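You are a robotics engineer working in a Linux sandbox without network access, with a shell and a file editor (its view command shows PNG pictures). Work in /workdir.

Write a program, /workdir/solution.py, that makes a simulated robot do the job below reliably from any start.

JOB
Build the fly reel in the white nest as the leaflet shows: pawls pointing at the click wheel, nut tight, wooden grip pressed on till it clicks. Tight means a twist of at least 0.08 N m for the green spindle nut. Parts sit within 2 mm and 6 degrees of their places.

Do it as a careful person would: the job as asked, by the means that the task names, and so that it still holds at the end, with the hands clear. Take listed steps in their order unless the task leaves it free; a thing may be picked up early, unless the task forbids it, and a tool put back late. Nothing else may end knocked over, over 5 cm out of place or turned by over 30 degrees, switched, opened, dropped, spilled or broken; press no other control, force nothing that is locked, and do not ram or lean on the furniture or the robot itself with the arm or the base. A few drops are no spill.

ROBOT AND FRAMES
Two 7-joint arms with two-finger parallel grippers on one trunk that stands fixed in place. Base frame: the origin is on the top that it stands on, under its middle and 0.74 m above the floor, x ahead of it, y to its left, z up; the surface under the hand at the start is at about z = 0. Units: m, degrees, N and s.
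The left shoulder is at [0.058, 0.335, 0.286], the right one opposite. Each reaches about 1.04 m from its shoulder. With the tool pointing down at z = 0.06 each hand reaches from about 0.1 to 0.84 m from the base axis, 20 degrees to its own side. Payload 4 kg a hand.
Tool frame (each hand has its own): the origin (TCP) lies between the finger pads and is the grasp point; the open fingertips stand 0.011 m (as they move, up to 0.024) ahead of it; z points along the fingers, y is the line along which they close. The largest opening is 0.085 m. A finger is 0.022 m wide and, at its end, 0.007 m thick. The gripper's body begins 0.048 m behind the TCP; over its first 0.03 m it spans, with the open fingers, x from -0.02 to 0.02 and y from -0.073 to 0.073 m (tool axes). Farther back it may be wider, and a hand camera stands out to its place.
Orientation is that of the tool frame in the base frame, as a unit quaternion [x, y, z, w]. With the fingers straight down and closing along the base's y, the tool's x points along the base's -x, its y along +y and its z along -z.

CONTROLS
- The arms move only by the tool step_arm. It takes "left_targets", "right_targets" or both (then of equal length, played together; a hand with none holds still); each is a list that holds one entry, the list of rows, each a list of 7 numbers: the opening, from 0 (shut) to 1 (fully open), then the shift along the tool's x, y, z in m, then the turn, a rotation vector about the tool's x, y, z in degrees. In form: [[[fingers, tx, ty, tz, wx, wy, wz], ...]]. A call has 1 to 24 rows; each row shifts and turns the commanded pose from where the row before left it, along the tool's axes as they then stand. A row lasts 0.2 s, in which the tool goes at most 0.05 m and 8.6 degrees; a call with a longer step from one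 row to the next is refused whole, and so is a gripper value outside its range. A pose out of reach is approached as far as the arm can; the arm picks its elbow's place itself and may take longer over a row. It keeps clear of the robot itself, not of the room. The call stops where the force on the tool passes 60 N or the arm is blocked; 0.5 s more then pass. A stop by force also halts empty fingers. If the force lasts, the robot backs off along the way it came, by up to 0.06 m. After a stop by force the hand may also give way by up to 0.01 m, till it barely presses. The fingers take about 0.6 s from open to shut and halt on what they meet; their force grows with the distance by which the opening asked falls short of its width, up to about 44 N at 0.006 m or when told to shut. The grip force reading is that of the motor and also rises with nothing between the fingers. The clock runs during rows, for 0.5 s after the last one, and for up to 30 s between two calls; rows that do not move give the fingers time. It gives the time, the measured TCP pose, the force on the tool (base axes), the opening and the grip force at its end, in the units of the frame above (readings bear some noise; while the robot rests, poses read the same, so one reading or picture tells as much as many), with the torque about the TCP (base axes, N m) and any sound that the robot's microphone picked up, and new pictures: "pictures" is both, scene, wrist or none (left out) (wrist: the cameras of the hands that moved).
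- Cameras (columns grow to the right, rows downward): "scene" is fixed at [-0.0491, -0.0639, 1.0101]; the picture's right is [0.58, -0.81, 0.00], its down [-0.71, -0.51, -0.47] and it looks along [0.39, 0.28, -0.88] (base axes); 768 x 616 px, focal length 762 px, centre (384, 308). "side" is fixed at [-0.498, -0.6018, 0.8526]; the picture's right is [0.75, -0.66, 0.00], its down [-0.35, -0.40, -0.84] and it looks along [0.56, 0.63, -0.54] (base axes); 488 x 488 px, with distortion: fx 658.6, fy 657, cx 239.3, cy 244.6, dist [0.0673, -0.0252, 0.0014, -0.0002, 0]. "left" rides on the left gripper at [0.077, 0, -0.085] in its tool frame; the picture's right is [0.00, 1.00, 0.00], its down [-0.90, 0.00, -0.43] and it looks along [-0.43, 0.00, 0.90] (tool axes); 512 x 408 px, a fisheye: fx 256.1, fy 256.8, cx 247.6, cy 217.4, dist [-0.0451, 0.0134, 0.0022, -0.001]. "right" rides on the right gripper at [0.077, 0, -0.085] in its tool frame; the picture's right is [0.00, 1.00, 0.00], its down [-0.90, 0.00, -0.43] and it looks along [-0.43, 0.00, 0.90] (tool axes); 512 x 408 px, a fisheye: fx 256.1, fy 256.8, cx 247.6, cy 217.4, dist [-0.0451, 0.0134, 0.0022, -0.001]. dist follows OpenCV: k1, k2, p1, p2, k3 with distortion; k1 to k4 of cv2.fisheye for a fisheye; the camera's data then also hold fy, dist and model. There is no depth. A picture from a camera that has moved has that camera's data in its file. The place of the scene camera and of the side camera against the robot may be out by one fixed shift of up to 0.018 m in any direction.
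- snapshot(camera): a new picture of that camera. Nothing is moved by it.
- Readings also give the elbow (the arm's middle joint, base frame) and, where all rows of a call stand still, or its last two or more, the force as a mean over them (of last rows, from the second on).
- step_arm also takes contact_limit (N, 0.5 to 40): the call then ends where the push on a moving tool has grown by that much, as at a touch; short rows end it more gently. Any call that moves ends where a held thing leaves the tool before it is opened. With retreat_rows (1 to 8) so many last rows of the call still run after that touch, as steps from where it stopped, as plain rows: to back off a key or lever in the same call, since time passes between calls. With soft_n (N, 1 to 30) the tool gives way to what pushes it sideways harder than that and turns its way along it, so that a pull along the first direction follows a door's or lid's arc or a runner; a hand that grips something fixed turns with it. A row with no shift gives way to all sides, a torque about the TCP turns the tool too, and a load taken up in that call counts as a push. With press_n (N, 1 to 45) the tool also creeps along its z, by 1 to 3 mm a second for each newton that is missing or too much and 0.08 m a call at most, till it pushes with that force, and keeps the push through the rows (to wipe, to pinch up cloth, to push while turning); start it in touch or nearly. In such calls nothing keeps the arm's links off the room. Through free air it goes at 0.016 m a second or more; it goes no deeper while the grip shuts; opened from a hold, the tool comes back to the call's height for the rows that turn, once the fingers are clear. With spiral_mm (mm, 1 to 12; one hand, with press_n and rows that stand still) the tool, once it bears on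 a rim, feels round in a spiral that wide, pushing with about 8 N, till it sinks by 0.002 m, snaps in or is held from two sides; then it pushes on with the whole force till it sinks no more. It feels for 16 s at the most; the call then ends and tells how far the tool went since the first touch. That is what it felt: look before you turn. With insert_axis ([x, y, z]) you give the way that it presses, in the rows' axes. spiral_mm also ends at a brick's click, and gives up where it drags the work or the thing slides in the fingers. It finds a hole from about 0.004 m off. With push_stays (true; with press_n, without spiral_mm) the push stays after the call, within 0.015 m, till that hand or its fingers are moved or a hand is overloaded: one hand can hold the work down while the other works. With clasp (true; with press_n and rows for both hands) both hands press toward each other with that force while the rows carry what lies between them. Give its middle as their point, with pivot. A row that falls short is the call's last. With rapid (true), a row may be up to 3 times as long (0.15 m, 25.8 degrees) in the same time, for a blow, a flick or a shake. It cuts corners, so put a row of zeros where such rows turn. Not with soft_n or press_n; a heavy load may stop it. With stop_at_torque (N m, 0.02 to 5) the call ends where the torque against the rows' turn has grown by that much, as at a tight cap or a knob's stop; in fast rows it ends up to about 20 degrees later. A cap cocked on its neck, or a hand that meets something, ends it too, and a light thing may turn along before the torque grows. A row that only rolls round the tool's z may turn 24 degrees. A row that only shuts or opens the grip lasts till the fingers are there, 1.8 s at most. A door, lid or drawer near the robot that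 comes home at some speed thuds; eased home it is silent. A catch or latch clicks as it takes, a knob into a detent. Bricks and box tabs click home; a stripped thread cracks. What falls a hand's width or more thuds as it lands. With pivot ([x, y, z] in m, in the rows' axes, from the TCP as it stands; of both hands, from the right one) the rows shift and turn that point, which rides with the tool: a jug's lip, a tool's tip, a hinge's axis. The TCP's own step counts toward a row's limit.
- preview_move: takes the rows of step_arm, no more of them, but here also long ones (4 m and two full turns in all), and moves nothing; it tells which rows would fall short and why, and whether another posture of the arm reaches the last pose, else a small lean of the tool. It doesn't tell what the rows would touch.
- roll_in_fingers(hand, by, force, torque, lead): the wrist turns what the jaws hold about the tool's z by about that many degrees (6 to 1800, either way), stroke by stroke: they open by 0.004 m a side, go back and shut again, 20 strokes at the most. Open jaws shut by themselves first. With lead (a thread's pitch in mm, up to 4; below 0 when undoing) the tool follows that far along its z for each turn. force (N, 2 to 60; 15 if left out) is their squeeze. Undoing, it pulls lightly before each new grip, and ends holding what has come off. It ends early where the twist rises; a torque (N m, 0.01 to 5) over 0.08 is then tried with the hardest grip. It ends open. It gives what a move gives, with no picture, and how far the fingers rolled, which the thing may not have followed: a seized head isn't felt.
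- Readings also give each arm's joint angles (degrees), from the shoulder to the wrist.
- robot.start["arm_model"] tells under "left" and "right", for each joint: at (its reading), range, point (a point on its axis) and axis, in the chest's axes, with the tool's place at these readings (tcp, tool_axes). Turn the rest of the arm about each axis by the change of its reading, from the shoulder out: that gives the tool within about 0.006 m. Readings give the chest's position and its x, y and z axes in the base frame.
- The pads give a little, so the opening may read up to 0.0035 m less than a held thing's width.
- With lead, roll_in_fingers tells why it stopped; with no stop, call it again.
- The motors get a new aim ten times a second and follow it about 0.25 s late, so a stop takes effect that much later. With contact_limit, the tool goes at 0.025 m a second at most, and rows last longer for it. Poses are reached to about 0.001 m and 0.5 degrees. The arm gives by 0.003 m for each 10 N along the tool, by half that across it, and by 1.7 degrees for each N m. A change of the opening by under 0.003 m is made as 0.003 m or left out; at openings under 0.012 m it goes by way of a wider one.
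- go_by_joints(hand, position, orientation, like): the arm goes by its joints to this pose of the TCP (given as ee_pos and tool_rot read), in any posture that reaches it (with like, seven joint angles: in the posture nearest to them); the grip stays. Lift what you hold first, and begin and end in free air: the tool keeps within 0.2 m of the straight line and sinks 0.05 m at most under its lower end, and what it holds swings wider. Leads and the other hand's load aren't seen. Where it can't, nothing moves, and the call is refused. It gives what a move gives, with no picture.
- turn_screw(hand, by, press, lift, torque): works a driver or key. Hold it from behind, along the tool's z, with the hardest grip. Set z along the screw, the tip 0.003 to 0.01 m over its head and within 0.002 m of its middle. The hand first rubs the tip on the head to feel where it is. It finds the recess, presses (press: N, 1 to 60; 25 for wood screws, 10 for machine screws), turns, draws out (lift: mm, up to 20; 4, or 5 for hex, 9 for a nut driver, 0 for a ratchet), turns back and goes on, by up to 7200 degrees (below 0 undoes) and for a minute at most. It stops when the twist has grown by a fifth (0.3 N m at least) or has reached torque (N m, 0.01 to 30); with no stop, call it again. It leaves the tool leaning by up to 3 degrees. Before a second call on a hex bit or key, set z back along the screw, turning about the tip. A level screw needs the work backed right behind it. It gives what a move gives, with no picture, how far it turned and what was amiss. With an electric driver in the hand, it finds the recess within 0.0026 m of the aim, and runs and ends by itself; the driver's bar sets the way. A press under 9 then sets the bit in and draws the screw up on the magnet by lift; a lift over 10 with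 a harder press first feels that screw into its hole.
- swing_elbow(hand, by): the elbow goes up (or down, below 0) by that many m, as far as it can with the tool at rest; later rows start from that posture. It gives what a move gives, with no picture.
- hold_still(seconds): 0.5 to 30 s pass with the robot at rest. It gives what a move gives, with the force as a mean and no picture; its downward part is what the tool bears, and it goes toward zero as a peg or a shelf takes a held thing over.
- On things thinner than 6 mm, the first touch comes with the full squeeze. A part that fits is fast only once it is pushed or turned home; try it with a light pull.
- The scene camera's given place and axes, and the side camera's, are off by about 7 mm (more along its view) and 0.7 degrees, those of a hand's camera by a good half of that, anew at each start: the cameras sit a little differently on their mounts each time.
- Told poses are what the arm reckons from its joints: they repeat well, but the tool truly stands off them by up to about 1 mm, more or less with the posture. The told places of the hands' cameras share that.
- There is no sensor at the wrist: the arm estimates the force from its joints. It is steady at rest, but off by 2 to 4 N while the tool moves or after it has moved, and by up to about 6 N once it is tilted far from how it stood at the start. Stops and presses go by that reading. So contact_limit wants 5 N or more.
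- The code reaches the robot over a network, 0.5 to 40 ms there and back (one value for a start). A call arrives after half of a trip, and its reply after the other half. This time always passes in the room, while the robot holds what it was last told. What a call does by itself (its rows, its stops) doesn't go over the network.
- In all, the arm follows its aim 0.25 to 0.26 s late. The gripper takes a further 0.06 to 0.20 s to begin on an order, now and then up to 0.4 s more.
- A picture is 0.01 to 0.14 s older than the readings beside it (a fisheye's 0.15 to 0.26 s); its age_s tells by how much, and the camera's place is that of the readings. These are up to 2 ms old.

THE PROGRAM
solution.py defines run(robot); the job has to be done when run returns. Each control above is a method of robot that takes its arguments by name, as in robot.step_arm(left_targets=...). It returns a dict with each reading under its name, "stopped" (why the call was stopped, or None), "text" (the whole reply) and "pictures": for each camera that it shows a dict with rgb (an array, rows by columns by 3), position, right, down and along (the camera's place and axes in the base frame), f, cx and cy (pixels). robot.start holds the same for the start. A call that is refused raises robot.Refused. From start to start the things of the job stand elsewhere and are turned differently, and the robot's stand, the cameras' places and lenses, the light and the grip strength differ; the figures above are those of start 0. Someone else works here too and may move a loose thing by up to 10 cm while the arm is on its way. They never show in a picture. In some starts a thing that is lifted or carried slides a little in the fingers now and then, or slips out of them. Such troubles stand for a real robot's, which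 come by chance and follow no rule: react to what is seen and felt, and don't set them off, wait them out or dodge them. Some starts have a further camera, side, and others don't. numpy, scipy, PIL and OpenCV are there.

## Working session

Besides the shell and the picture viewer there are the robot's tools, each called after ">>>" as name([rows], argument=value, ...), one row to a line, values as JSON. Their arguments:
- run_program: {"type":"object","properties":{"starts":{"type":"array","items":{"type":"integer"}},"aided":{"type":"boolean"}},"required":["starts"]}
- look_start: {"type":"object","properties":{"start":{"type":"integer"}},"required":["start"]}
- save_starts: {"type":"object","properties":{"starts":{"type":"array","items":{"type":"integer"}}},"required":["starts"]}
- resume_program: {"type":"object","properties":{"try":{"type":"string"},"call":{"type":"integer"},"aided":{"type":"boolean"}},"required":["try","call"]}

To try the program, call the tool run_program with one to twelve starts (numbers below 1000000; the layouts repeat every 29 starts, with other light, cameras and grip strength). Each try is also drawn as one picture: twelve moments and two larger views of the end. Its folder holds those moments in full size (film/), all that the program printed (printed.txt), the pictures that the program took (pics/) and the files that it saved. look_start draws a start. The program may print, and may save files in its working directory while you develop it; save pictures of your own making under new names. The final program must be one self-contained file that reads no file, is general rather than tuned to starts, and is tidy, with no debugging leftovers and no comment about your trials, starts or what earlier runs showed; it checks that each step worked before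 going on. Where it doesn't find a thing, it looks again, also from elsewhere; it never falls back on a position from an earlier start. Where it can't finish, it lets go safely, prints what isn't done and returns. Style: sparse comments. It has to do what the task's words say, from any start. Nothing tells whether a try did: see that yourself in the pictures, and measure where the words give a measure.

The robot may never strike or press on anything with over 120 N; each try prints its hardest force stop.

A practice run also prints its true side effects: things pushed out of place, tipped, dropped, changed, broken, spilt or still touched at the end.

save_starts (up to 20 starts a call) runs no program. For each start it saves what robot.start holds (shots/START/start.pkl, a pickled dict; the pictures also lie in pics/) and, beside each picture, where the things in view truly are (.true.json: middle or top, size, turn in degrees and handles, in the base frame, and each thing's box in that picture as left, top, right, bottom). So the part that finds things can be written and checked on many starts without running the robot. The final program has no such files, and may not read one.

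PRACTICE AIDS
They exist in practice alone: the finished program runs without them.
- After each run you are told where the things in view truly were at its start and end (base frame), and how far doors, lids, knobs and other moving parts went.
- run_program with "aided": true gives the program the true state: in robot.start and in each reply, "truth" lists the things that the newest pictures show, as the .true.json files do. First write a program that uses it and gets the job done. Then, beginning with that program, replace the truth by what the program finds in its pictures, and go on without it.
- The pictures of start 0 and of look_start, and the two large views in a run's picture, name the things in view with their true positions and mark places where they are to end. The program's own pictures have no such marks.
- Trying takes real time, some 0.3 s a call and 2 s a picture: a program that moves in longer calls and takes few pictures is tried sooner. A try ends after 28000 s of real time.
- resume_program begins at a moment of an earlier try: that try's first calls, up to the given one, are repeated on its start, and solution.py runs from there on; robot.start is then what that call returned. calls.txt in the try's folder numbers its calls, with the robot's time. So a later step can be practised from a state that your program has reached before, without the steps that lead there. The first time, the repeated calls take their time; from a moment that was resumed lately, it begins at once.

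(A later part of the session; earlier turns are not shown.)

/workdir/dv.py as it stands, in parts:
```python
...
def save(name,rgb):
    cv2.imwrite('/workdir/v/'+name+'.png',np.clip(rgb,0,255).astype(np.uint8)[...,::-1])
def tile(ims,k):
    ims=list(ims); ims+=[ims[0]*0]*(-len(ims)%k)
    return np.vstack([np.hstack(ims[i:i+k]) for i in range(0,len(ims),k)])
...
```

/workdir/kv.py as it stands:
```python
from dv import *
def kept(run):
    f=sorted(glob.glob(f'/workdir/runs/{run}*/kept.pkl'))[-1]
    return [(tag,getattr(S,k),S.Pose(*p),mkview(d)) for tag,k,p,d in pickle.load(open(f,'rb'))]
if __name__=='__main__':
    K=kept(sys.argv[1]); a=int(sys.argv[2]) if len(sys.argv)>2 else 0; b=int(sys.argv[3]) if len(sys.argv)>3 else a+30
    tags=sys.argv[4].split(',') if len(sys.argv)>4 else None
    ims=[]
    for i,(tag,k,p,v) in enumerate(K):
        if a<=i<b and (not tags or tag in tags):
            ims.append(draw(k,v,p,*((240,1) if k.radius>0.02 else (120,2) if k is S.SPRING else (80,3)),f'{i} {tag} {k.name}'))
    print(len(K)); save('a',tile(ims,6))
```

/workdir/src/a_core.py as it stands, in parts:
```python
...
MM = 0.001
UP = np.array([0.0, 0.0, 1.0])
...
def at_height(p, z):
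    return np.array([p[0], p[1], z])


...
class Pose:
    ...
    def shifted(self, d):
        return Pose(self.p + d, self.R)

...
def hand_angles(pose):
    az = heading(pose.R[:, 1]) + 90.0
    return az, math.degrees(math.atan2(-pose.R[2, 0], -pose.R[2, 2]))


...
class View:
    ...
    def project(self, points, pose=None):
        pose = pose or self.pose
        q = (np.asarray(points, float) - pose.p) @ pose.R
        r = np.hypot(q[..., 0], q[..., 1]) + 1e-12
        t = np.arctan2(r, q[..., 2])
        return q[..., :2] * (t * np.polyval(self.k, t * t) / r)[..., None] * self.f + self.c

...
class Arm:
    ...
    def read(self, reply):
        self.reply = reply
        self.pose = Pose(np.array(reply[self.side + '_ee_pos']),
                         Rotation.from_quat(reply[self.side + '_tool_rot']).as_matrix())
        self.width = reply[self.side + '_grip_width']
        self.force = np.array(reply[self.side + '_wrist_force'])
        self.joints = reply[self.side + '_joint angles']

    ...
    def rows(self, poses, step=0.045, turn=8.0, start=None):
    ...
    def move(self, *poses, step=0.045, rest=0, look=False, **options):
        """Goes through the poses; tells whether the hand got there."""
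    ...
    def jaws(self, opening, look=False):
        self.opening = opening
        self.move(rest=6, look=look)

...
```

>>> resume_program(try="015_start31", call=138)

```text
start 31: the program ran to its end; ended at 565 s after 111 calls; force stops 0; side effects: none; picture: runs/016_start31/film.png
truly, at the start (base frame, m): fly reel frame middle [0.31, 0.289, 0.031], turned 3.0 degrees; bronze click wheel middle [0.219, 0.065, 0.004], turned -128.0 degrees; red pawl middle [0.168, -0.001, 0.004], turned -35.0 degrees; pawl spring middle [0.219, 0.196, 0.004], turned -3.0 degrees; small spool bearing middle [0.269, -0.06, 0.004], turned 60.0 degrees; red pawl middle [0.19, -0.083, 0.004], turned -58.0 degrees; pawl spring middle [0.087, 0.042, 0.004], turned -175.0 degrees; small spool bearing middle [0.201, 0.142, 0.004], turned 52.0 degrees; brass bearing spacer middle [0.45, 0.272, 0.007], turned -21.0 degrees; fly reel spool middle [0.424, -0.068, 0.02], turned 67.0 degrees; green spindle nut middle [0.139, 0.084, 0.007], turned -92.0 degrees; wooden grip middle [0.266, 0.038, 0.007], turned -30.0 degrees; fly reel leaflet middle [0.627, 0.055, 0.133], turned -95.0 degrees; knurled rotor nut middle [0.362, -0.266, 0.007], turned -95.0 degrees; rusty bearing middle [0.292, -0.26, 0.006], turned -95.0 degrees; care kit case middle [0.358, 0.598, 0.012], turned -95.0 degrees
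truly, at the end (base frame, m): fly reel frame middle [0.371, 0.001, 0.039], turned -21.0 degrees; bronze click wheel middle [0.367, -0.003, 0.018], turned -32.0 degrees; red pawl middle [0.347, 0.005, 0.019], turned 161.0 degrees; pawl spring middle [0.394, -0.018, 0.012], turned -22.0 degrees; small spool bearing middle [0.369, -0.009, 0.054], turned 112.0 degrees; red pawl middle [0.386, -0.011, 0.014], turned -21.0 degrees; pawl spring middle [0.339, 0.012, 0.02], turned 158.0 degrees; small spool bearing middle [0.388, 0.295, 0.004], turned 162.0 degrees; brass bearing spacer middle [0.369, -0.01, 0.065], turned -26.0 degrees; fly reel spool middle [0.367, -0.01, 0.065], turned -166.0 degrees; green spindle nut middle [0.4, 0.108, 0.013], turned -77.0 degrees; wooden grip middle [0.221, -0.012, 0.007], turned 46.0 degrees; gear brush middle [0.19, 0.791, 0.045], turned -95.0 degrees; green cleaner flask middle [0.196, 0.847, 0.04], turned -95.0 degrees; orange wax stick middle [0.262, 0.805, 0.028], turned -95.0 degrees; yellow grease jar middle [0.185, 0.733, 0.021], turned -95.0 degrees
0} [351.6  86.1  81.9] (30.961232694417333, -0.3804526085149979)
{'stopped': 'the jaws are shut, and hold nothing', 'time_s': 485.9, 'fingers rolled': 0.0, 'strokes': 0} [351.6  86.1  81.9] (30.961232694417333, -0.3804526085149979)
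== state 5 grip call 207
plan grip right [-30. -55.] [-30.  31.] 3.8
  seen grip [ 0.73 -0.59] -0.4 0.46
  seen grip [-0.16  0.09] 1.3 0.35
  down [ 0.41 -0.38 -0.19] None [-1.3 -1.7 -0.7]
  closed 0.0151 0.27 [-0.09  0.2   0.26] -1.0
  carried 0.0151 0.38 [ 0.92 -0.17  0.  ] 1.5 None
  set down [-0.23  0.04 15.7 ] True
  seen grip [ 9.5  -5.76] -32.8 0.42
AGAIN grip it had to be stood up first
== state 6 grip call 218
plan grip right [147.  -0.] [150.  -0.] 0.3
  seen grip [ 0.5  -0.49] 0.3 0.47
  seen grip [ 0.11 -0.2 ] -1.6 0.44
  down [-0.38  0.07 -0.4 ] None [-1.3  1.8 -1.4]
  closed 0.0157 0.28 [-0.2  -0.33  0.75] 0.5
  carried 0.0157 0.3 [ 0.04 -0.06 -0.  ] -0.0 None
  set down [-0.17  0.4  -0.15] True
  seen grip [-1.48 -0.61] 0.0 0.42
AGAIN grip it had to be moved first
== state 7 grip call 230
plan grip right [150. -55.] [150.  31.] 3.7
  seen grip [-0.12  0.66] 0.1 0.5
  seen grip [-0.37 -0.27] -0.4 0.42
  down [ 0.38  0.18 13.91] stopped in row 5 (right hand): the force on the tool changed by as much as was asked; the commanded pose now lies on the row's line, as far along as the tool got [-2.8  0.4  1.9]
AGAIN grip the fingers met something
== state 8 grip call 235
plan grip right [150. -55.] [150.  31.] 3.7
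  seen grip [0.12 0.01] -1.0 0.51
  seen grip [-0.04  0.17] 1.1 0.43
  down [ 0.38 -0.22 13.11] stopped in row 5 (right hand): the force on the tool changed by as much as was asked; the commanded pose now lies on the row's line, as far along as the tool got [-2.8  1.1  0.4]
AGAIN grip the fingers met something
== state 9 grip call 240
plan grip right [150. -55.] [150.  31.] 3.7
  seen grip [-0.05  0.02] -1.1 0.53
  seen grip [-0.03  0.1 ] 1.1 0.43
  down [-0.84 -0.24 12.61] stopped in row 5 (right hand): the force on the tool changed by as much as was asked; the commanded pose now lies on the row's line, as far along as the tool got [-1.5  1.8 -1.3]
AGAIN grip the fingers met something
Not finished: the grip could not be fitted
   SHORT [ 0.23 -0.8   0.35] (245.0, -0.0) [ 0.23 -0.8   0.35] (244.42400150193455, 0.12217873033456242) None [-102.3, 47.2, -83.8, 61.8, 48.8, 104.8, -78.2] []
   stand by right False [-102.3, 47.2, -83.8, 61.8, 48.8, 104.8, -78.2]
   unwound [-59.4, 27.2, 19.1, 63.8, -8.6, 90.2, -38.4]
```

```bash
cd /workdir && sed -n '1,/state 4/p' runs/016_start31/printed.txt | cut -c1-420
```

```text
== state 0 bearing call 138
plan bearing right [15. -0.] [10. -0.] 1.5
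  seen bearing [0.7  0.97] 0.0 0.94
  seen bearing [-0.26 -0.17] 0.0 0.99
  down [-0.28 -0.21 -0.7 ] None [-0.9  1.2  1.2]
  closed 0.0159 0.99 [0.41 0.08 0.7 ] 0.1
  carried 0.0159 0.97 [ 0.06 -0.    0.  ] 0.0 None
  frame [-0.09  0.35 -0.15] 0.0 0.38
  lag [-0.66 -0.24 -0.4 ]
  lowered [-0.26 -0.54 39.5 ] True [-0.7  1.4  0. ] None
{'stopped': None, 'time_s': 336.0, "right joints allow a turn about the tool's z of": [180.0, -270.0], 'the right tool went since the first touch': [-0.0003, 0.0006, -0.0036]}
  spiral [-0.56  0.36 36.  ] [-1.3  0.6  6.5]
  frame [-1.58  0.49 -0.55] 0.49 0.5
  placed [-3.04 -0.63  0.  ] 0.0 0.23
== state 1 spacer call 151
plan spacer right [30. -0.] [25. -0.] 1.8
  seen spacer [-0.09  0.27] 0.0 0.68
  seen spacer [-0.07 -0.25] 0.0 0.7
  down [ 0.32  0.04 -0.8 ] None [-1.8  1.4 -0.2]
  closed 0.0135 0.68 [-0.16 -0.07  0.95] 0.1
  carried 0.0135 0.72 [-0.16 -0.16 -0.  ] 0.0 None
  frame [-1.32  0.5  -0.2 ] 0.82 0.35
  lag [ 0.24 -0.69 -0.3 ]
  lowered [ 0.44 -0.09 35.8 ] True [-1.3  0.2  0.3] None
{'stopped': None, 'time_s': 372.8, "right joints allow a turn about the tool's z of": [190.0, -260.0], 'the right tool went since the first touch': [0.0013, -0.0015, -0.0012]}
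  spiral [ 1.84 -1.19 34.4 ] [-0.5  3.8  6. ]
  frame [-0.92 -0.1  -0.05] 0.49 0.47
  placed [-3.62 -2.51  0.  ] 0.0 0.16
== state 2 bearing call 164
plan bearing right [45. -0.] [25. -0.] 0.0
  seen bearing [0.24 0.51] 0.0 0.71
  seen bearing [0.17 0.43] 0.0 0.77
  down [-1.   -2.92 -1.5 ] None [-0.6  1.1 -0.3]
  closed 0.0159 0.62 [1.76 1.87 1.33] -0.2
  carried 0.0159 0.9 [-0.35 -0.34 -0.  ] -0.0 None
  frame [-1.15 -0.14 -0.55] 0.64 0.36
  lag [0.51 0.19 3.92]
  lowered [ 0.61 -0.01 34.32] True [-0.2  1.4  0.6] None
{'stopped': None, 'time_s': 407.9, "right joints allow a turn about the tool's z of": [200.0, -260.0], 'the right tool went since the first touch': [0.0012, -0.0012, -0.0005]}
  spiral [ 2.21 -1.01 33.62] [-1.1  2.6  9.5]
  frame [-1.4  -0.39 -0.25] 0.9 0.49
  placed [-2.14 -1.53  0.  ] 0.0 0.27
== state 3 spool call 177
plan spool right [-8. -0.] [190.  -0.] 0.6
  seen spool [-0.44  0.9 ] 0.2 0.96
  seen spool [ 0.22 -0.01] -0.2 0.78
  down [ 1.13 -0.75 -1.18] None [-0.5  0.6 -0.4]
  closed 0.0235 0.67 [-0.49  1.55  0.5 ] -0.3
  carried 0.0235 0.58 [ 0.26 -0.35  0.  ] -0.2 None
  frame [-1.86 -1.96  1.55] 2.11 0.11
  lag [-0.21 -0.39  1.43]
  lowered [-0.21 -0.29 53.73] True [-0.6  1.8 -0.4] None
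{'stopped': 'stopped in row 3 (right hand): it sank and bears again, or is held from two sides; the commanded pose is now the measured one', 'time_s': 437.1, "right joints allow a turn about the tool's z of": [360.0, -90.0], 'the right tool went since the first touch': [0.0009, -0.0019, -0.0137], 'stopped in row 3 (right hand)': 'it sank and bears again, or is held from two sides; the commanded pose is now the measur
  spiral [ 1.29 -1.69 40.03] [-1.1  1.5  2. ]
  frame [-2.16 -0.64  1.48] 1.19 0.11
  placed [0.61 2.97 0.  ] -0.3 0.07
== state 4 nut call 191
```

View /workdir/runs/016_start31/film.png

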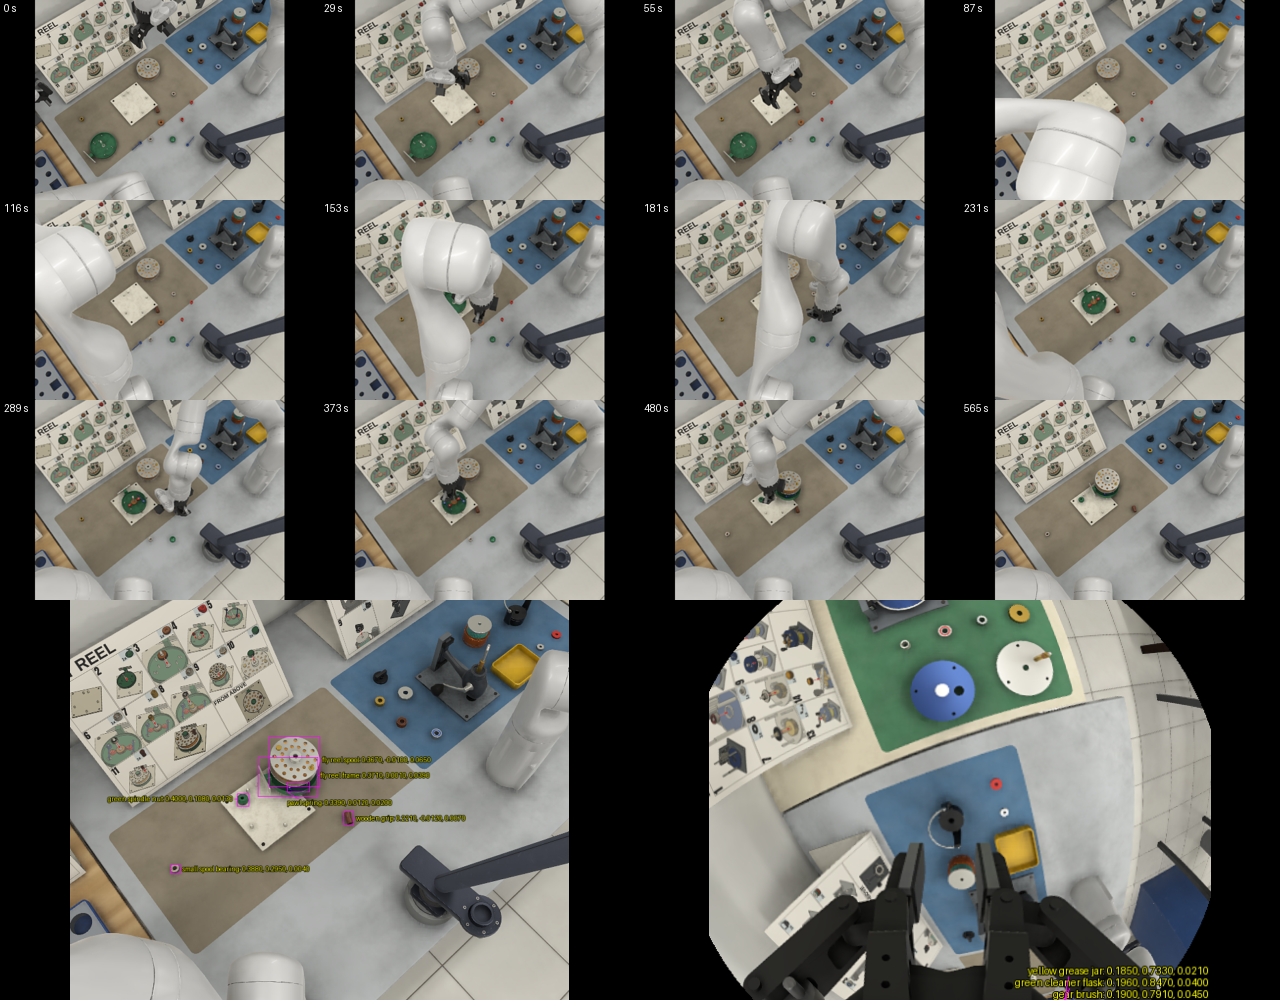

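```bash
cd /workdir && cat > /tmp/l.py <<'EOF'
import sys; sys.path.insert(0,'/workdir')
from kv import *
K=kept('016'); 
for i,(t,k,p,v) in enumerate(K[:9]): print(i,t,k.name)
def crop(v,P,size,z):
    c=v.project(P); return cv2.resize(cv2.getRectSubPix(v.rgb,(size,size),tuple(map(float,c))),None,fx=z,fy=z,interpolation=cv2.INTER_CUBIC)
K15=kept('015')
ims=[]
for KK,i in ((K15,0),(K15,1),(K15,2),(K15,31),(K,4),(K,5),(K15,49),(K15,56)):
    t,k,p,v=KK[i]; im=crop(v,p@[0,0,0.047],80,5); c=v.project(p@[0,0,0.047])
    for z in (40,44,47,50,55,60):
        q=(v.project(p@[0,0,z/1000])-c+40)*5; cv2.putText(im,f'-{z}',(int(q[0])+70,int(q[1])+4),0,0.4,(255,255,0),1) if 0 else cv2.circle(im,(int(q[0]),int(q[1])),2,(255,0,0),-1)
    ims.append(im); print(t,k.name)
save('a',tile(ims,4))
EOF
python3 /tmp/l.py; sed -n 139,152p runs/016_start31/calls.txt
```

```text
0 take bearing
1 take bearing
2 closed bearing
3 hover bearing
4 frame frame
5 frame frame
6 placed bearing
7 take spacer
8 take spacer
take frame
take frame
closed frame
frame frame
frame frame
frame frame
frame frame
frame frame
139 304.7 s preview_move
140 304.8 s preview_move
141 307.3 s step_arm
142 308.6 s step_arm
143 310.0 s step_arm
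144 312.1 s step_arm
145 313.1 s step_arm
146 315.6 s step_arm
147 316.8 s step_arm
148 318.8 s step_arm
149 336.0 s step_arm
150 338.3 s step_arm
151 339.9 s step_arm
152 340.3 s preview_move
```

View /workdir/v/a.png

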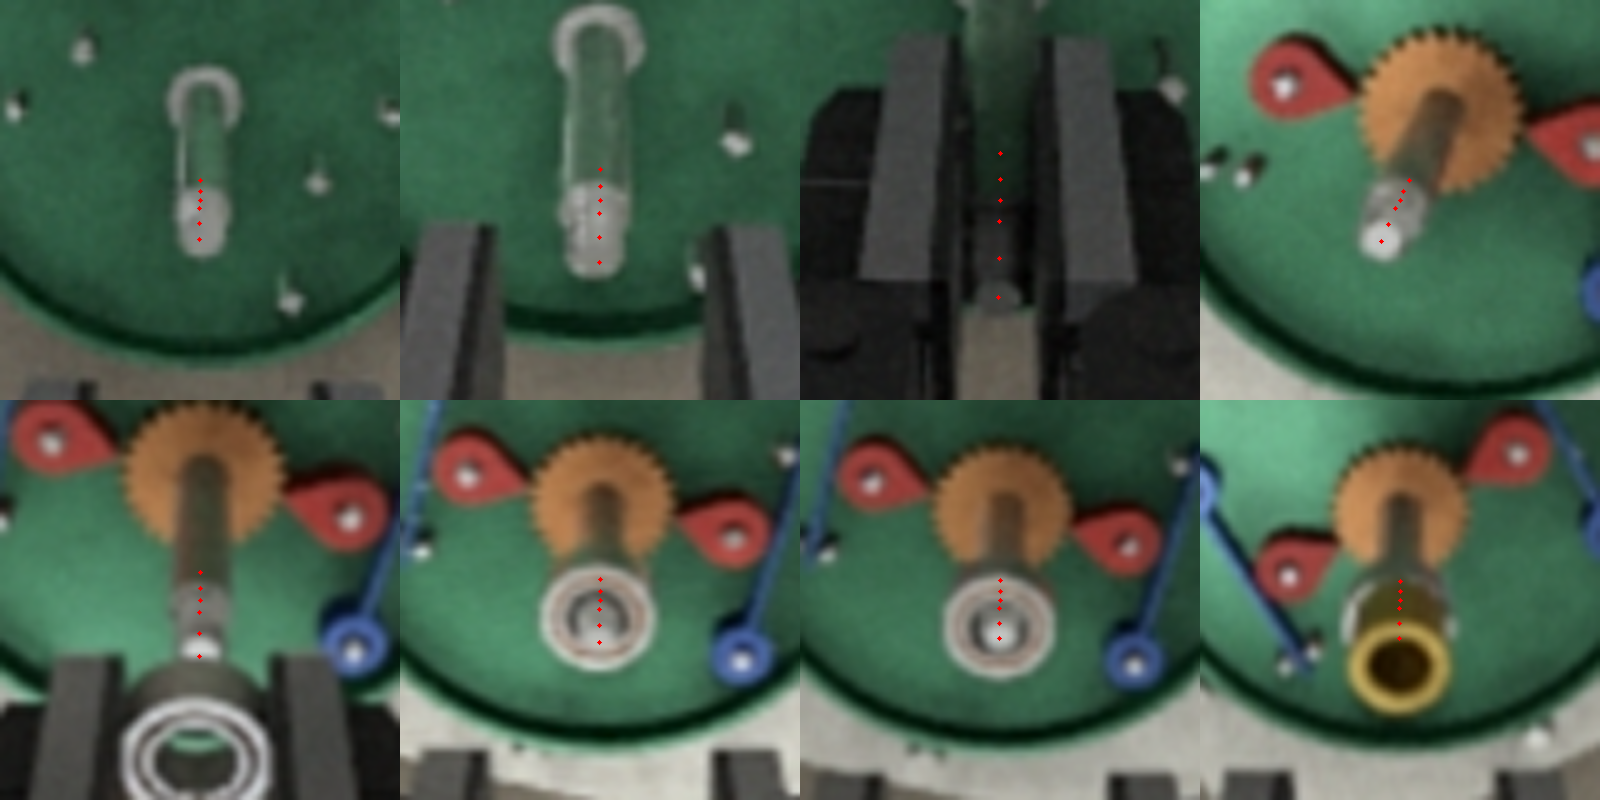

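```bash
cd /workdir && cat src/a_core.py > solution.py && cat >> solution.py <<'EOF'
np.set_printoptions(precision=2, suppress=True, linewidth=200)
def raised(pose, by):
    return pose.shifted(UP * by)
def run(robot):
    arm=Arm(robot,'right'); arm.opening=0; p0=arm.pose
    print(p0.p*1000, hand_angles(p0))
    a=p0
    for k in range(1,15):
        b=raised(p0,-0.001*k)
        arm.read(robot.step_arm(right_targets=[arm.rows([b],start=a)+[[0.0]*7]*3])); a=b
        print(k,(arm.pose.p-p0.p)*1000, np.round(hand_angles(arm.pose),2), arm.force, arm.reply['right_moment'], arm.width, arm.reply.get('sound'))
        if arm.force[2]>30: break
    robot.snapshot(camera='right')
EOF
```

```text
(no output)
```

>>> resume_program(try="016_start31", call=148)

```text
start 31: the program ran to its end; ended at 338 s after 15 calls; force stops 0; side effects: fly bearing0 is still touched; picture: runs/017_start31/film.png
truly, at the start (base frame, m): fly reel frame middle [0.31, 0.289, 0.031], turned 3.0 degrees; bronze click wheel middle [0.219, 0.065, 0.004], turned -128.0 degrees; red pawl middle [0.168, -0.001, 0.004], turned -35.0 degrees; pawl spring middle [0.219, 0.196, 0.004], turned -3.0 degrees; small spool bearing middle [0.269, -0.06, 0.004], turned 60.0 degrees; red pawl middle [0.19, -0.083, 0.004], turned -58.0 degrees; pawl spring middle [0.087, 0.042, 0.004], turned -175.0 degrees; small spool bearing middle [0.201, 0.142, 0.004], turned 52.0 degrees; brass bearing spacer middle [0.45, 0.272, 0.007], turned -21.0 degrees; fly reel spool middle [0.424, -0.068, 0.02], turned 67.0 degrees; green spindle nut middle [0.139, 0.084, 0.007], turned -92.0 degrees; wooden grip middle [0.266, 0.038, 0.007], turned -30.0 degrees; fly reel leaflet middle [0.627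, 0.055, 0.133], turned -95.0 degrees; knurled rotor nut middle [0.362, -0.266, 0.007], turned -95.0 degrees; rusty bearing middle [0.292, -0.26, 0.006], turned -95.0 degrees; care kit case middle [0.358, 0.598, 0.012], turned -95.0 degrees
truly, at the end (base frame, m): fly reel frame middle [0.362, 0.081, 0.036], turned -96.0 degrees; bronze click wheel middle [0.355, 0.082, 0.015], turned -105.0 degrees; red pawl middle [0.357, 0.103, 0.014], turned 81.0 degrees; pawl spring middle [0.347, 0.051, 0.014], turned -96.0 degrees; small spool bearing middle [0.355, 0.082, 0.059], turned 55.0 degrees; red pawl middle [0.352, 0.061, 0.014], turned -96.0 degrees; pawl spring middle [0.362, 0.112, 0.014], turned 84.0 degrees; small spool bearing middle [0.201, 0.142, 0.004], turned 52.0 degrees; brass bearing spacer middle [0.45, 0.272, 0.007], turned -21.0 degrees; fly reel spool middle [0.424, -0.068, 0.02], turned 67.0 degrees; green spindle nut middle [0.139, 0.084, 0.007], turned -92.0 degrees; wooden grip middle [0.266, 0.038, 0.007], turned -30.0 degrees; fly reel leaflet middle [0.627, 0.055, 0.133], turned -95.0 degrees; gear brush middle [0.19, 0.791, 0.045], turned -95.0 degrees; green cleaner flask middle [0.196, 0.847, 0.04], turned -95.0 degrees; orange wax stick middle [0.262, 0.805, 0.028], turned -95.0 degrees
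[353.7  80.5  82.2] (10.098220091704817, -0.10407420711903827)
1 [0.  0.5 0. ] [10.1  -0.22] [-0.5  1.2  2. ] [-0.32, 0.06, 0.16] 0.0159 None
2 [0.  0.5 0. ] [10.1  -0.22] [-0.8  0.6  3.9] [-0.33, 0.09, 0.19] 0.0159 None
3 [-0.1  0.5  0.1] [10.1  -0.22] [-1.1  0.1  5.9] [-0.34, 0.08, 0.18] 0.0159 None
4 [-0.1  0.5  0.1] [10.1  -0.22] [-1.4 -0.6  7.7] [-0.33, 0.08, 0.19] 0.0159 None
5 [ 0.   0.6 -0.2] [10.1  -0.33] [-1.6 -0.9  9. ] [-0.36, 0.07, 0.21] 0.0159 None
6 [ 0.4  0.8 -1.4] [10.1  -0.34] [-0.5  0.2  8.7] [-0.26, 0.04, 0.2] 0.0159 None
7 [ 0.4  0.8 -1.5] [10.1  -0.34] [-1.  -0.3 10. ] [-0.28, 0.04, 0.23] 0.0159 None
8 [ 0.4  0.9 -1.9] [10.1  -0.34] [-1.2 -0.8 12.2] [-0.3, 0.07, 0.21] 0.0159 None
9 [ 0.4  1.  -1.9] [10.1  -0.34] [-1.4 -1.4 14.2] [-0.3, 0.06, 0.22] 0.0159 None
10 [ 0.4  1.1 -1.9] [10.1  -0.34] [-1.8 -1.9 16.2] [-0.32, 0.08, 0.19] 0.0159 None
11 [ 0.4  1.2 -1.9] [10.1  -0.34] [-2.1 -2.3 18. ] [-0.33, 0.09, 0.19] 0.0159 None
12 [ 0.6  1.2 -2.3] [10.1  -0.46] [-2.3 -2.9 19.5] [-0.33, 0.08, 0.22] 0.0159 None
13 [ 0.7  1.5 -3.5] [10.1  -0.46] [-1.3 -2.5 19.2] [-0.38, 0.15, 0.22] 0.0159 None
14 [ 0.7  1.5 -3.8] [10.1  -0.58] [-0.6 -1.5 18.9] [-0.32, 0.13, 0.22] 0.0159 None
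```

```bash
cd /workdir && cat src/a_core.py > solution.py && cat >> solution.py <<'EOF'
np.set_printoptions(precision=2, suppress=True, linewidth=200)
def raised(pose, by):
    return pose.shifted(UP * by)
def run(robot):
    arm=Arm(robot,'right'); arm.opening=0; p0=arm.pose
    a=p0
    offs=[(0,0)]+[(r*math.cos(t),r*math.sin(t)) for r,n in ((0.4,6),(0.8,12)) for t in np.arange(n)*2*np.pi/n]
    for dx,dy in offs:
        c=p0.shifted(np.array([dx,dy+0.4,0])*MM)
        way=[raised(Pose(at_height(a.p,p0.p[2]),a.R),0.0015),raised(c,0.0015),raised(c,0.0015),raised(c,-0.001),raised(c,-0.0025)]
        arm.read(robot.step_arm(right_targets=[arm.rows(way,start=a)+[[0.0]*7]*2])); a=way[-1]
        print(round(dx,1),round(dy+0.4,1),(arm.pose.p-p0.p)*1000, arm.force)
        if arm.pose.p[2]<p0.p[2]-0.0015:
            b=raised(a,-0.01); arm.read(robot.step_arm(right_targets=[arm.rows([b],0.002,start=a)],contact_limit=6))
            print('deeper',(arm.pose.p-p0.p)*1000, arm.force, arm.reply['stopped']); break
    robot.snapshot(camera='right')
EOF
```

```text
(no output)
```

>>> resume_program(try="016_start31", call=148)

```text
start 31: the program ran to its end; ended at 356 s after 20 calls; force stops 0; side effects: fly bearing0 is still touched; picture: runs/018_start31/film.png
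truly, at the start (base frame, m): fly reel frame middle [0.31, 0.289, 0.031], turned 3.0 degrees; bronze click wheel middle [0.219, 0.065, 0.004], turned -128.0 degrees; red pawl middle [0.168, -0.001, 0.004], turned -35.0 degrees; pawl spring middle [0.219, 0.196, 0.004], turned -3.0 degrees; small spool bearing middle [0.269, -0.06, 0.004], turned 60.0 degrees; red pawl middle [0.19, -0.083, 0.004], turned -58.0 degrees; pawl spring middle [0.087, 0.042, 0.004], turned -175.0 degrees; small spool bearing middle [0.201, 0.142, 0.004], turned 52.0 degrees; brass bearing spacer middle [0.45, 0.272, 0.007], turned -21.0 degrees; fly reel spool middle [0.424, -0.068, 0.02], turned 67.0 degrees; green spindle nut middle [0.139, 0.084, 0.007], turned -92.0 degrees; wooden grip middle [0.266, 0.038, 0.007], turned -30.0 degrees; fly reel leaflet middle [0.627, 0.055, 0.133], turned -95.0 degrees; knurled rotor nut middle [0.362, -0.266, 0.007], turned -95.0 degrees; rusty bearing middle [0.292, -0.26, 0.006], turned -95.0 degrees; care kit case middle [0.358, 0.598, 0.012], turned -95.0 degrees
truly, at the end (base frame, m): fly reel frame middle [0.363, 0.08, 0.037], turned -96.0 degrees; bronze click wheel middle [0.355, 0.081, 0.016], turned -104.0 degrees; red pawl middle [0.357, 0.102, 0.014], turned 81.0 degrees; pawl spring middle [0.348, 0.05, 0.014], turned -95.0 degrees; small spool bearing middle [0.355, 0.081, 0.06], turned 55.0 degrees; red pawl middle [0.353, 0.06, 0.014], turned -95.0 degrees; pawl spring middle [0.362, 0.111, 0.014], turned 84.0 degrees; small spool bearing middle [0.201, 0.142, 0.004], turned 52.0 degrees; brass bearing spacer middle [0.45, 0.272, 0.007], turned -21.0 degrees; fly reel spool middle [0.424, -0.068, 0.02], turned 67.0 degrees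; green spindle nut middle [0.139, 0.084, 0.007], turned -92.0 degrees; wooden grip middle [0.266, 0.038, 0.007], turned -30.0 degrees; fly reel leaflet middle [0.627, 0.055, 0.133], turned -95.0 degrees; gear brush middle [0.19, 0.791, 0.045], turned -95.0 degrees; green cleaner flask middle [0.196, 0.847, 0.04], turned -95.0 degrees; orange wax stick middle [0.262, 0.805, 0.028], turned -95.0 degrees
0 0.4 [ 0.1  1.3 -0.1] [-1.9 -0.5  2.4]
0.4 0.4 [ 0.3  1.3 -0.2] [-2.5 -0.1  2.5]
0.2 0.7 [ 0.6  1.4 -0.2] [-1.8 -0.2  2.2]
-0.2 0.7 [-0.7  1.2 -0.4] [-0.7 -0.5  2.5]
-0.4 0.4 [-0.5  1.2 -0.4] [-0.3 -0.5  2.9]
-0.2 0.1 [-0.3  0.8 -0.5] [1.1 1.3 2.8]
0.2 0.1 [ 0.2  1.  -0.4] [-0.7  0.5  3.1]
0.8 0.4 [ 0.7  0.6 -0.5] [-0.9 -0.2  3.5]
0.7 0.8 [ 0.4  1.4 -0.5] [-0.8  0.3  2.6]
0.4 1.1 [ 0.7  1.5 -0.5] [-1.3  0.1  2.9]
0.0 1.2 [ 0.2  1.5 -0.6] [-0.9 -0.4  3.6]
-0.4 1.1 [-0.1  1.4 -0.6] [-1.2 -0.3  2.6]
-0.7 0.8 [-0.2  1.4 -0.6] [-1.8  0.4  1.3]
-0.8 0.4 [-0.7  0.9 -0.4] [-1.6  0.1  3.5]
-0.7 0.0 [-0.6  0.9 -0.5] [-1.8  0.3  3.4]
-0.4 -0.3 [-0.6  0.6 -0.5] [-1.8  0.8  2.9]
-0.0 -0.4 [ 0.3  0.1 -0.8] [-2.6  0.1  3.9]
0.4 -0.3 [ 0.5  0.3 -0.8] [-1.9  0.8  3.4]
0.7 -0.0 [ 0.8  0.4 -0.8] [-1.5  0.2  2.9]
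```

```bash
cd /workdir && cat src/a_core.py > solution.py && cat >> solution.py <<'EOF'
np.set_printoptions(precision=2, suppress=True, linewidth=200)
def raised(pose, by):
    return pose.shifted(UP * by)
def run(robot):
    arm=Arm(robot,'right'); arm.opening=0; p0=arm.pose
    robot.snapshot(camera='right')
    a=p0
    for k in range(2,34,2):
        b=raised(p0,-0.001*k)
        arm.read(robot.step_arm(right_targets=[arm.rows([b],start=a)+[[0.0]*7]*3],pictures='wrist' if k%6==0 else 'none')); a=b
        print(k,(arm.pose.p-p0.p)*1000, np.round(hand_angles(arm.pose),2), arm.force, arm.width, arm.reply.get('sound'))
        if arm.force[2]>45: break
    robot.snapshot(camera='right')
EOF
```

```text
(no output)
```

>>> resume_program(try="016_start31", call=148)

```text
start 31: the program ran to its end; ended at 340 s after 18 calls; force stops 0; side effects: fly bearing0 is still touched; picture: runs/019_start31/film.png
truly, at the start (base frame, m): fly reel frame middle [0.31, 0.289, 0.031], turned 3.0 degrees; bronze click wheel middle [0.219, 0.065, 0.004], turned -128.0 degrees; red pawl middle [0.168, -0.001, 0.004], turned -35.0 degrees; pawl spring middle [0.219, 0.196, 0.004], turned -3.0 degrees; small spool bearing middle [0.269, -0.06, 0.004], turned 60.0 degrees; red pawl middle [0.19, -0.083, 0.004], turned -58.0 degrees; pawl spring middle [0.087, 0.042, 0.004], turned -175.0 degrees; small spool bearing middle [0.201, 0.142, 0.004], turned 52.0 degrees; brass bearing spacer middle [0.45, 0.272, 0.007], turned -21.0 degrees; fly reel spool middle [0.424, -0.068, 0.02], turned 67.0 degrees; green spindle nut middle [0.139, 0.084, 0.007], turned -92.0 degrees; wooden grip middle [0.266, 0.038, 0.007], turned -30.0 degrees; fly reel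 leaflet middle [0.627, 0.055, 0.133], turned -95.0 degrees; knurled rotor nut middle [0.362, -0.266, 0.007], turned -95.0 degrees; rusty bearing middle [0.292, -0.26, 0.006], turned -95.0 degrees; care kit case middle [0.358, 0.598, 0.012], turned -95.0 degrees
truly, at the end (base frame, m): fly reel frame middle [0.363, 0.081, 0.036], turned -96.0 degrees; bronze click wheel middle [0.355, 0.082, 0.015], turned -105.0 degrees; red pawl middle [0.357, 0.103, 0.014], turned 81.0 degrees; pawl spring middle [0.348, 0.051, 0.014], turned -96.0 degrees; small spool bearing middle [0.355, 0.082, 0.059], turned 55.0 degrees; red pawl middle [0.352, 0.061, 0.014], turned -96.0 degrees; pawl spring middle [0.362, 0.112, 0.014], turned 84.0 degrees; small spool bearing middle [0.201, 0.142, 0.004], turned 52.0 degrees; brass bearing spacer middle [0.45, 0.272, 0.007], turned -21.0 degrees; fly reel spool middle [0.424, -0.068, 0.02], turned 67.0 degrees; green spindle nut middle [0.139, 0.084, 0.007], turned -92.0 degrees; wooden grip middle [0.266, 0.038, 0.007], turned -30.0 degrees; fly reel leaflet middle [0.627, 0.055, 0.133], turned -95.0 degrees; gear brush middle [0.19, 0.791, 0.045], turned -95.0 degrees; green cleaner flask middle [0.196, 0.847, 0.04], turned -95.0 degrees; orange wax stick middle [0.262, 0.805, 0.028], turned -95.0 degrees
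2 [0.1 0.3 0. ] [10.1  -0.23] [-1.1  0.8  3.5] 0.0159 None
4 [0.1 0.4 0. ] [10.1  -0.22] [-1.8 -0.6  7.4] 0.0159 None
6 [ 0.6  0.5 -1.2] [10.1  -0.33] [-1.5 -1.3  9.2] 0.0159 None
8 [ 0.6  0.4 -1.8] [10.1  -0.46] [-1.  -0.5 10.3] 0.0159 None
10 [ 0.6  0.5 -1.8] [10.1  -0.46] [-1.8 -1.8 14.8] 0.0159 None
12 [ 0.6  0.6 -2. ] [10.1  -0.46] [-2.4 -2.8 18.3] 0.0159 None
14 [ 0.9  0.9 -4.3] [10.1  -0.46] [-2.5 -3.4 19.2] 0.0159 None
16 [ 1.3  1.3 -6.3] [10.1  -0.47] [-2.2 -3.1 16.5] 0.0159 None
18 [ 1.5  1.3 -7.7] [10.1  -0.58] [-0.9 -3.4 17.7] 0.0159 None
20 [ 1.5  1.2 -9.9] [10.1  -0.58] [-2.2 -2.1 17.6] 0.0159 None
22 [  1.7   1.5 -12.4] [ 9.98 -0.58] [-1.9 -3.2 17.6] 0.0157 None
24 [  2.2   1.7 -14. ] [ 9.98 -0.58] [-1.8 -3.7 17.6] 0.0157 None
26 [  1.9   1.8 -15.5] [ 9.99 -0.71] [-0.6 -2.7 17.2] 0.0157 None
28 [  2.    1.9 -17.6] [ 9.99 -0.71] [-0.9 -2.9 17.3] 0.0157 None
30 [  2.1   1.8 -19.4] [ 9.99 -0.71] [ 0.  -2.8 17.4] 0.0157 None
32 [  2.2   1.8 -21.4] [ 9.99 -0.71] [ 0.3 -2.5 17.9] 0.0157 None
```

```bash
cd /workdir && ls runs/019_start31/pics | head -20; python3 - <<'EOF'
import cv2,glob,numpy as np
fs=sorted(glob.glob('/workdir/runs/019_start31/pics/*right.png'))[-7:]
ims=[cv2.resize(cv2.imread(f)[200:360,190:310],None,fx=2,fy=2,interpolation=cv2.INTER_CUBIC) for f in fs]
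cv2.imwrite('/workdir/v/a.png',np.hstack(ims))
EOF
```

```text
184_right.json
184_right.png
187_right.json
187_right.png
190_right.json
190_right.png
193_right.json
193_right.png
197_right.json
197_right.png
200_right.json
200_right.png
202_right.json
202_right.png
```

View /workdir/v/a.png

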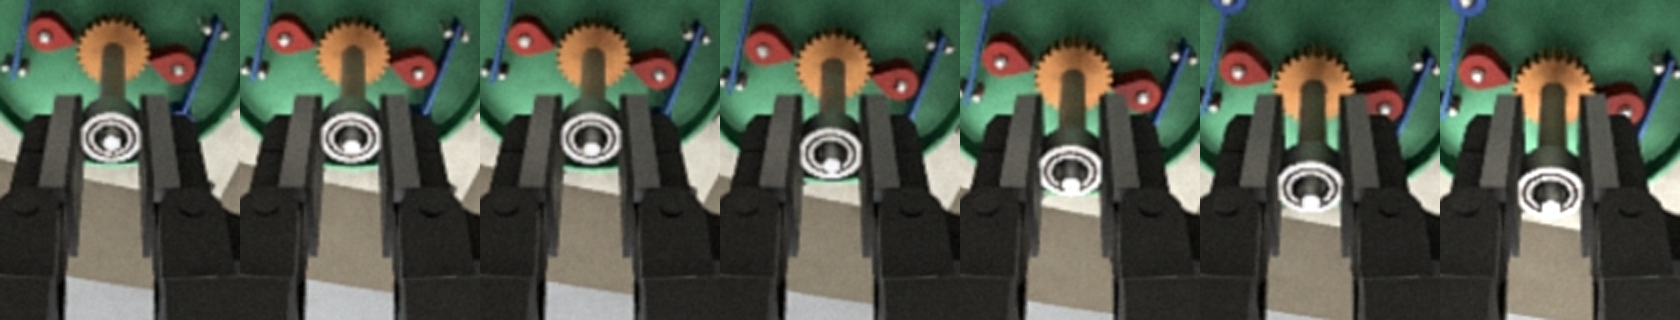

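```bash
cd /workdir && cat src/a_core.py > solution.py && cat >> solution.py <<'EOF'
np.set_printoptions(precision=2, suppress=True, linewidth=200)
def raised(pose, by):
    return pose.shifted(UP * by)
def run(robot):
    arm=Arm(robot,'right'); arm.aim=arm.pose.shifted(np.array([0,0.0004,0])); p0=arm.aim
    arm.jaws(0.022,look=True); arm.move(raised(p0,0.009),look=True); arm.jaws(0.0095,look=True)
    a=arm.aim
    for k in range(-6,50,2):
        b=raised(p0,-0.001*k)
        arm.read(robot.step_arm(right_targets=[arm.rows([b],start=a)+[[0.0095/0.085]+[0.0]*6]*3],pictures='wrist' if k%12==0 else 'none')); a=b
        print(k,(arm.pose.p-p0.p)*1000, arm.force, arm.width, arm.reply.get('sound'))
        if arm.force[2]>45: break
    robot.snapshot(camera='right')
EOF
```

```text
(no output)
```

>>> resume_program(try="016_start31", call=148)

```text
start 31: the program ran to its end; ended at 361 s after 32 calls; force stops 0; side effects: fly frame is still touched; fly bearing0 is still touched; picture: runs/020_start31/film.png
truly, at the start (base frame, m): fly reel frame middle [0.31, 0.289, 0.031], turned 3.0 degrees; bronze click wheel middle [0.219, 0.065, 0.004], turned -128.0 degrees; red pawl middle [0.168, -0.001, 0.004], turned -35.0 degrees; pawl spring middle [0.219, 0.196, 0.004], turned -3.0 degrees; small spool bearing middle [0.269, -0.06, 0.004], turned 60.0 degrees; red pawl middle [0.19, -0.083, 0.004], turned -58.0 degrees; pawl spring middle [0.087, 0.042, 0.004], turned -175.0 degrees; small spool bearing middle [0.201, 0.142, 0.004], turned 52.0 degrees; brass bearing spacer middle [0.45, 0.272, 0.007], turned -21.0 degrees; fly reel spool middle [0.424, -0.068, 0.02], turned 67.0 degrees; green spindle nut middle [0.139, 0.084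, 0.007], turned -92.0 degrees; wooden grip middle [0.266, 0.038, 0.007], turned -30.0 degrees; fly reel leaflet middle [0.627, 0.055, 0.133], turned -95.0 degrees; knurled rotor nut middle [0.362, -0.266, 0.007], turned -95.0 degrees; rusty bearing middle [0.292, -0.26, 0.006], turned -95.0 degrees; care kit case middle [0.358, 0.598, 0.012], turned -95.0 degrees
truly, at the end (base frame, m): fly reel frame middle [0.363, 0.081, 0.036], turned -96.0 degrees; bronze click wheel middle [0.355, 0.082, 0.015], turned -105.0 degrees; red pawl middle [0.357, 0.103, 0.014], turned 81.0 degrees; pawl spring middle [0.348, 0.051, 0.014], turned -96.0 degrees; small spool bearing middle [0.355, 0.082, 0.023], turned 55.0 degrees; red pawl middle [0.352, 0.061, 0.014], turned -96.0 degrees; pawl spring middle [0.362, 0.112, 0.014], turned 84.0 degrees; small spool bearing middle [0.201, 0.142, 0.004], turned 52.0 degrees; brass bearing spacer middle [0.45, 0.272, 0.007], turned -21.0 degrees; fly reel spool middle [0.424, -0.068, 0.02], turned 67.0 degrees; green spindle nut middle [0.139, 0.084, 0.007], turned -92.0 degrees; wooden grip middle [0.266, 0.038, 0.007], turned -30.0 degrees; fly reel leaflet middle [0.627, 0.055, 0.133], turned -95.0 degrees; gear brush middle [0.19, 0.791, 0.045], turned -95.0 degrees; green cleaner flask middle [0.196, 0.847, 0.04], turned -95.0 degrees; orange wax stick middle [0.262, 0.805, 0.028], turned -95.0 degrees
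-6 [-0.5 -0.4  6.9] [-0.8  1.8 -1. ] 0.0089 None
-4 [-0.5 -0.5  6.9] [-2.2  1.9  2.3] 0.0089 None
-2 [-0.5 -0.3  6.8] [-2.   0.1  6.1] 0.0089 None
0 [ 0.  -0.2  5.3] [-2.8 -0.6  9.2] 0.0089 None
2 [-0.1  0.   4.7] [-3.5 -0.7 10.8] 0.0092 None
4 [-0.1  0.2  4.7] [-4.  -1.5 13.9] 0.0092 None
6 [0.  0.4 4.6] [-4.7 -2.6 17.6] 0.0097 None
8 [0.  0.4 3.6] [-4.7 -1.  18.8] 0.0092 None
10 [0.2 0.5 2.6] [-4.8 -1.5 20.4] 0.0092 None
12 [0.  0.9 1.8] [-5.3 -2.3 22.7] 0.0097 None
14 [ 0.2  0.7 -0.7] [-5.  -3.  22.2] 0.0097 None
16 [ 0.3  0.9 -2.4] [-4.4 -3.4 23. ] 0.0097 None
18 [ 0.4  1.  -4.3] [-4.7 -3.8 23. ] 0.0097 None
20 [ 0.5  1.5 -6.2] [-4.4 -4.2 22.9] 0.0097 None
22 [ 0.4  1.3 -8.8] [-4.5 -3.7 23.6] 0.0097 None
24 [  0.5   1.4 -11. ] [-3.6 -2.3 23.5] 0.0092 None
26 [  0.4   1.5 -12.7] [-3.9 -2.5 23.5] 0.0092 None
28 [  0.3   1.6 -14.8] [-4.2 -2.7 24.7] 0.0092 None
30 [  0.3   1.8 -17.1] [-4.1 -3.2 24.7] 0.0092 None
32 [  0.4   1.5 -18.8] [-3.8 -3.8 24.3] 0.0097 None
34 [  0.3   1.4 -20.9] [-3.5 -3.3 23.9] 0.0092 None
36 [  0.5   1.5 -22.5] [-4.  -3.5 24. ] 0.0097 None
38 [  0.6   1.6 -24.3] [-3.5 -3.3 24.1] 0.0097 None
40 [  0.5   1.5 -26.2] [-3.8 -3.8 23.8] 0.0097 None
42 [  0.4   1.6 -28.6] [-3.9 -3.8 23.7] 0.0097 None
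44 [  0.4   1.5 -30.7] [-3.2 -3.5 23.1] 0.0097 None
46 [  0.4   1.4 -31.3] [-3.9 -4.5 26.2] 0.0097 None
48 [  0.4   1.4 -31.4] [-4.4 -5.3 29.1] 0.0097 None
```

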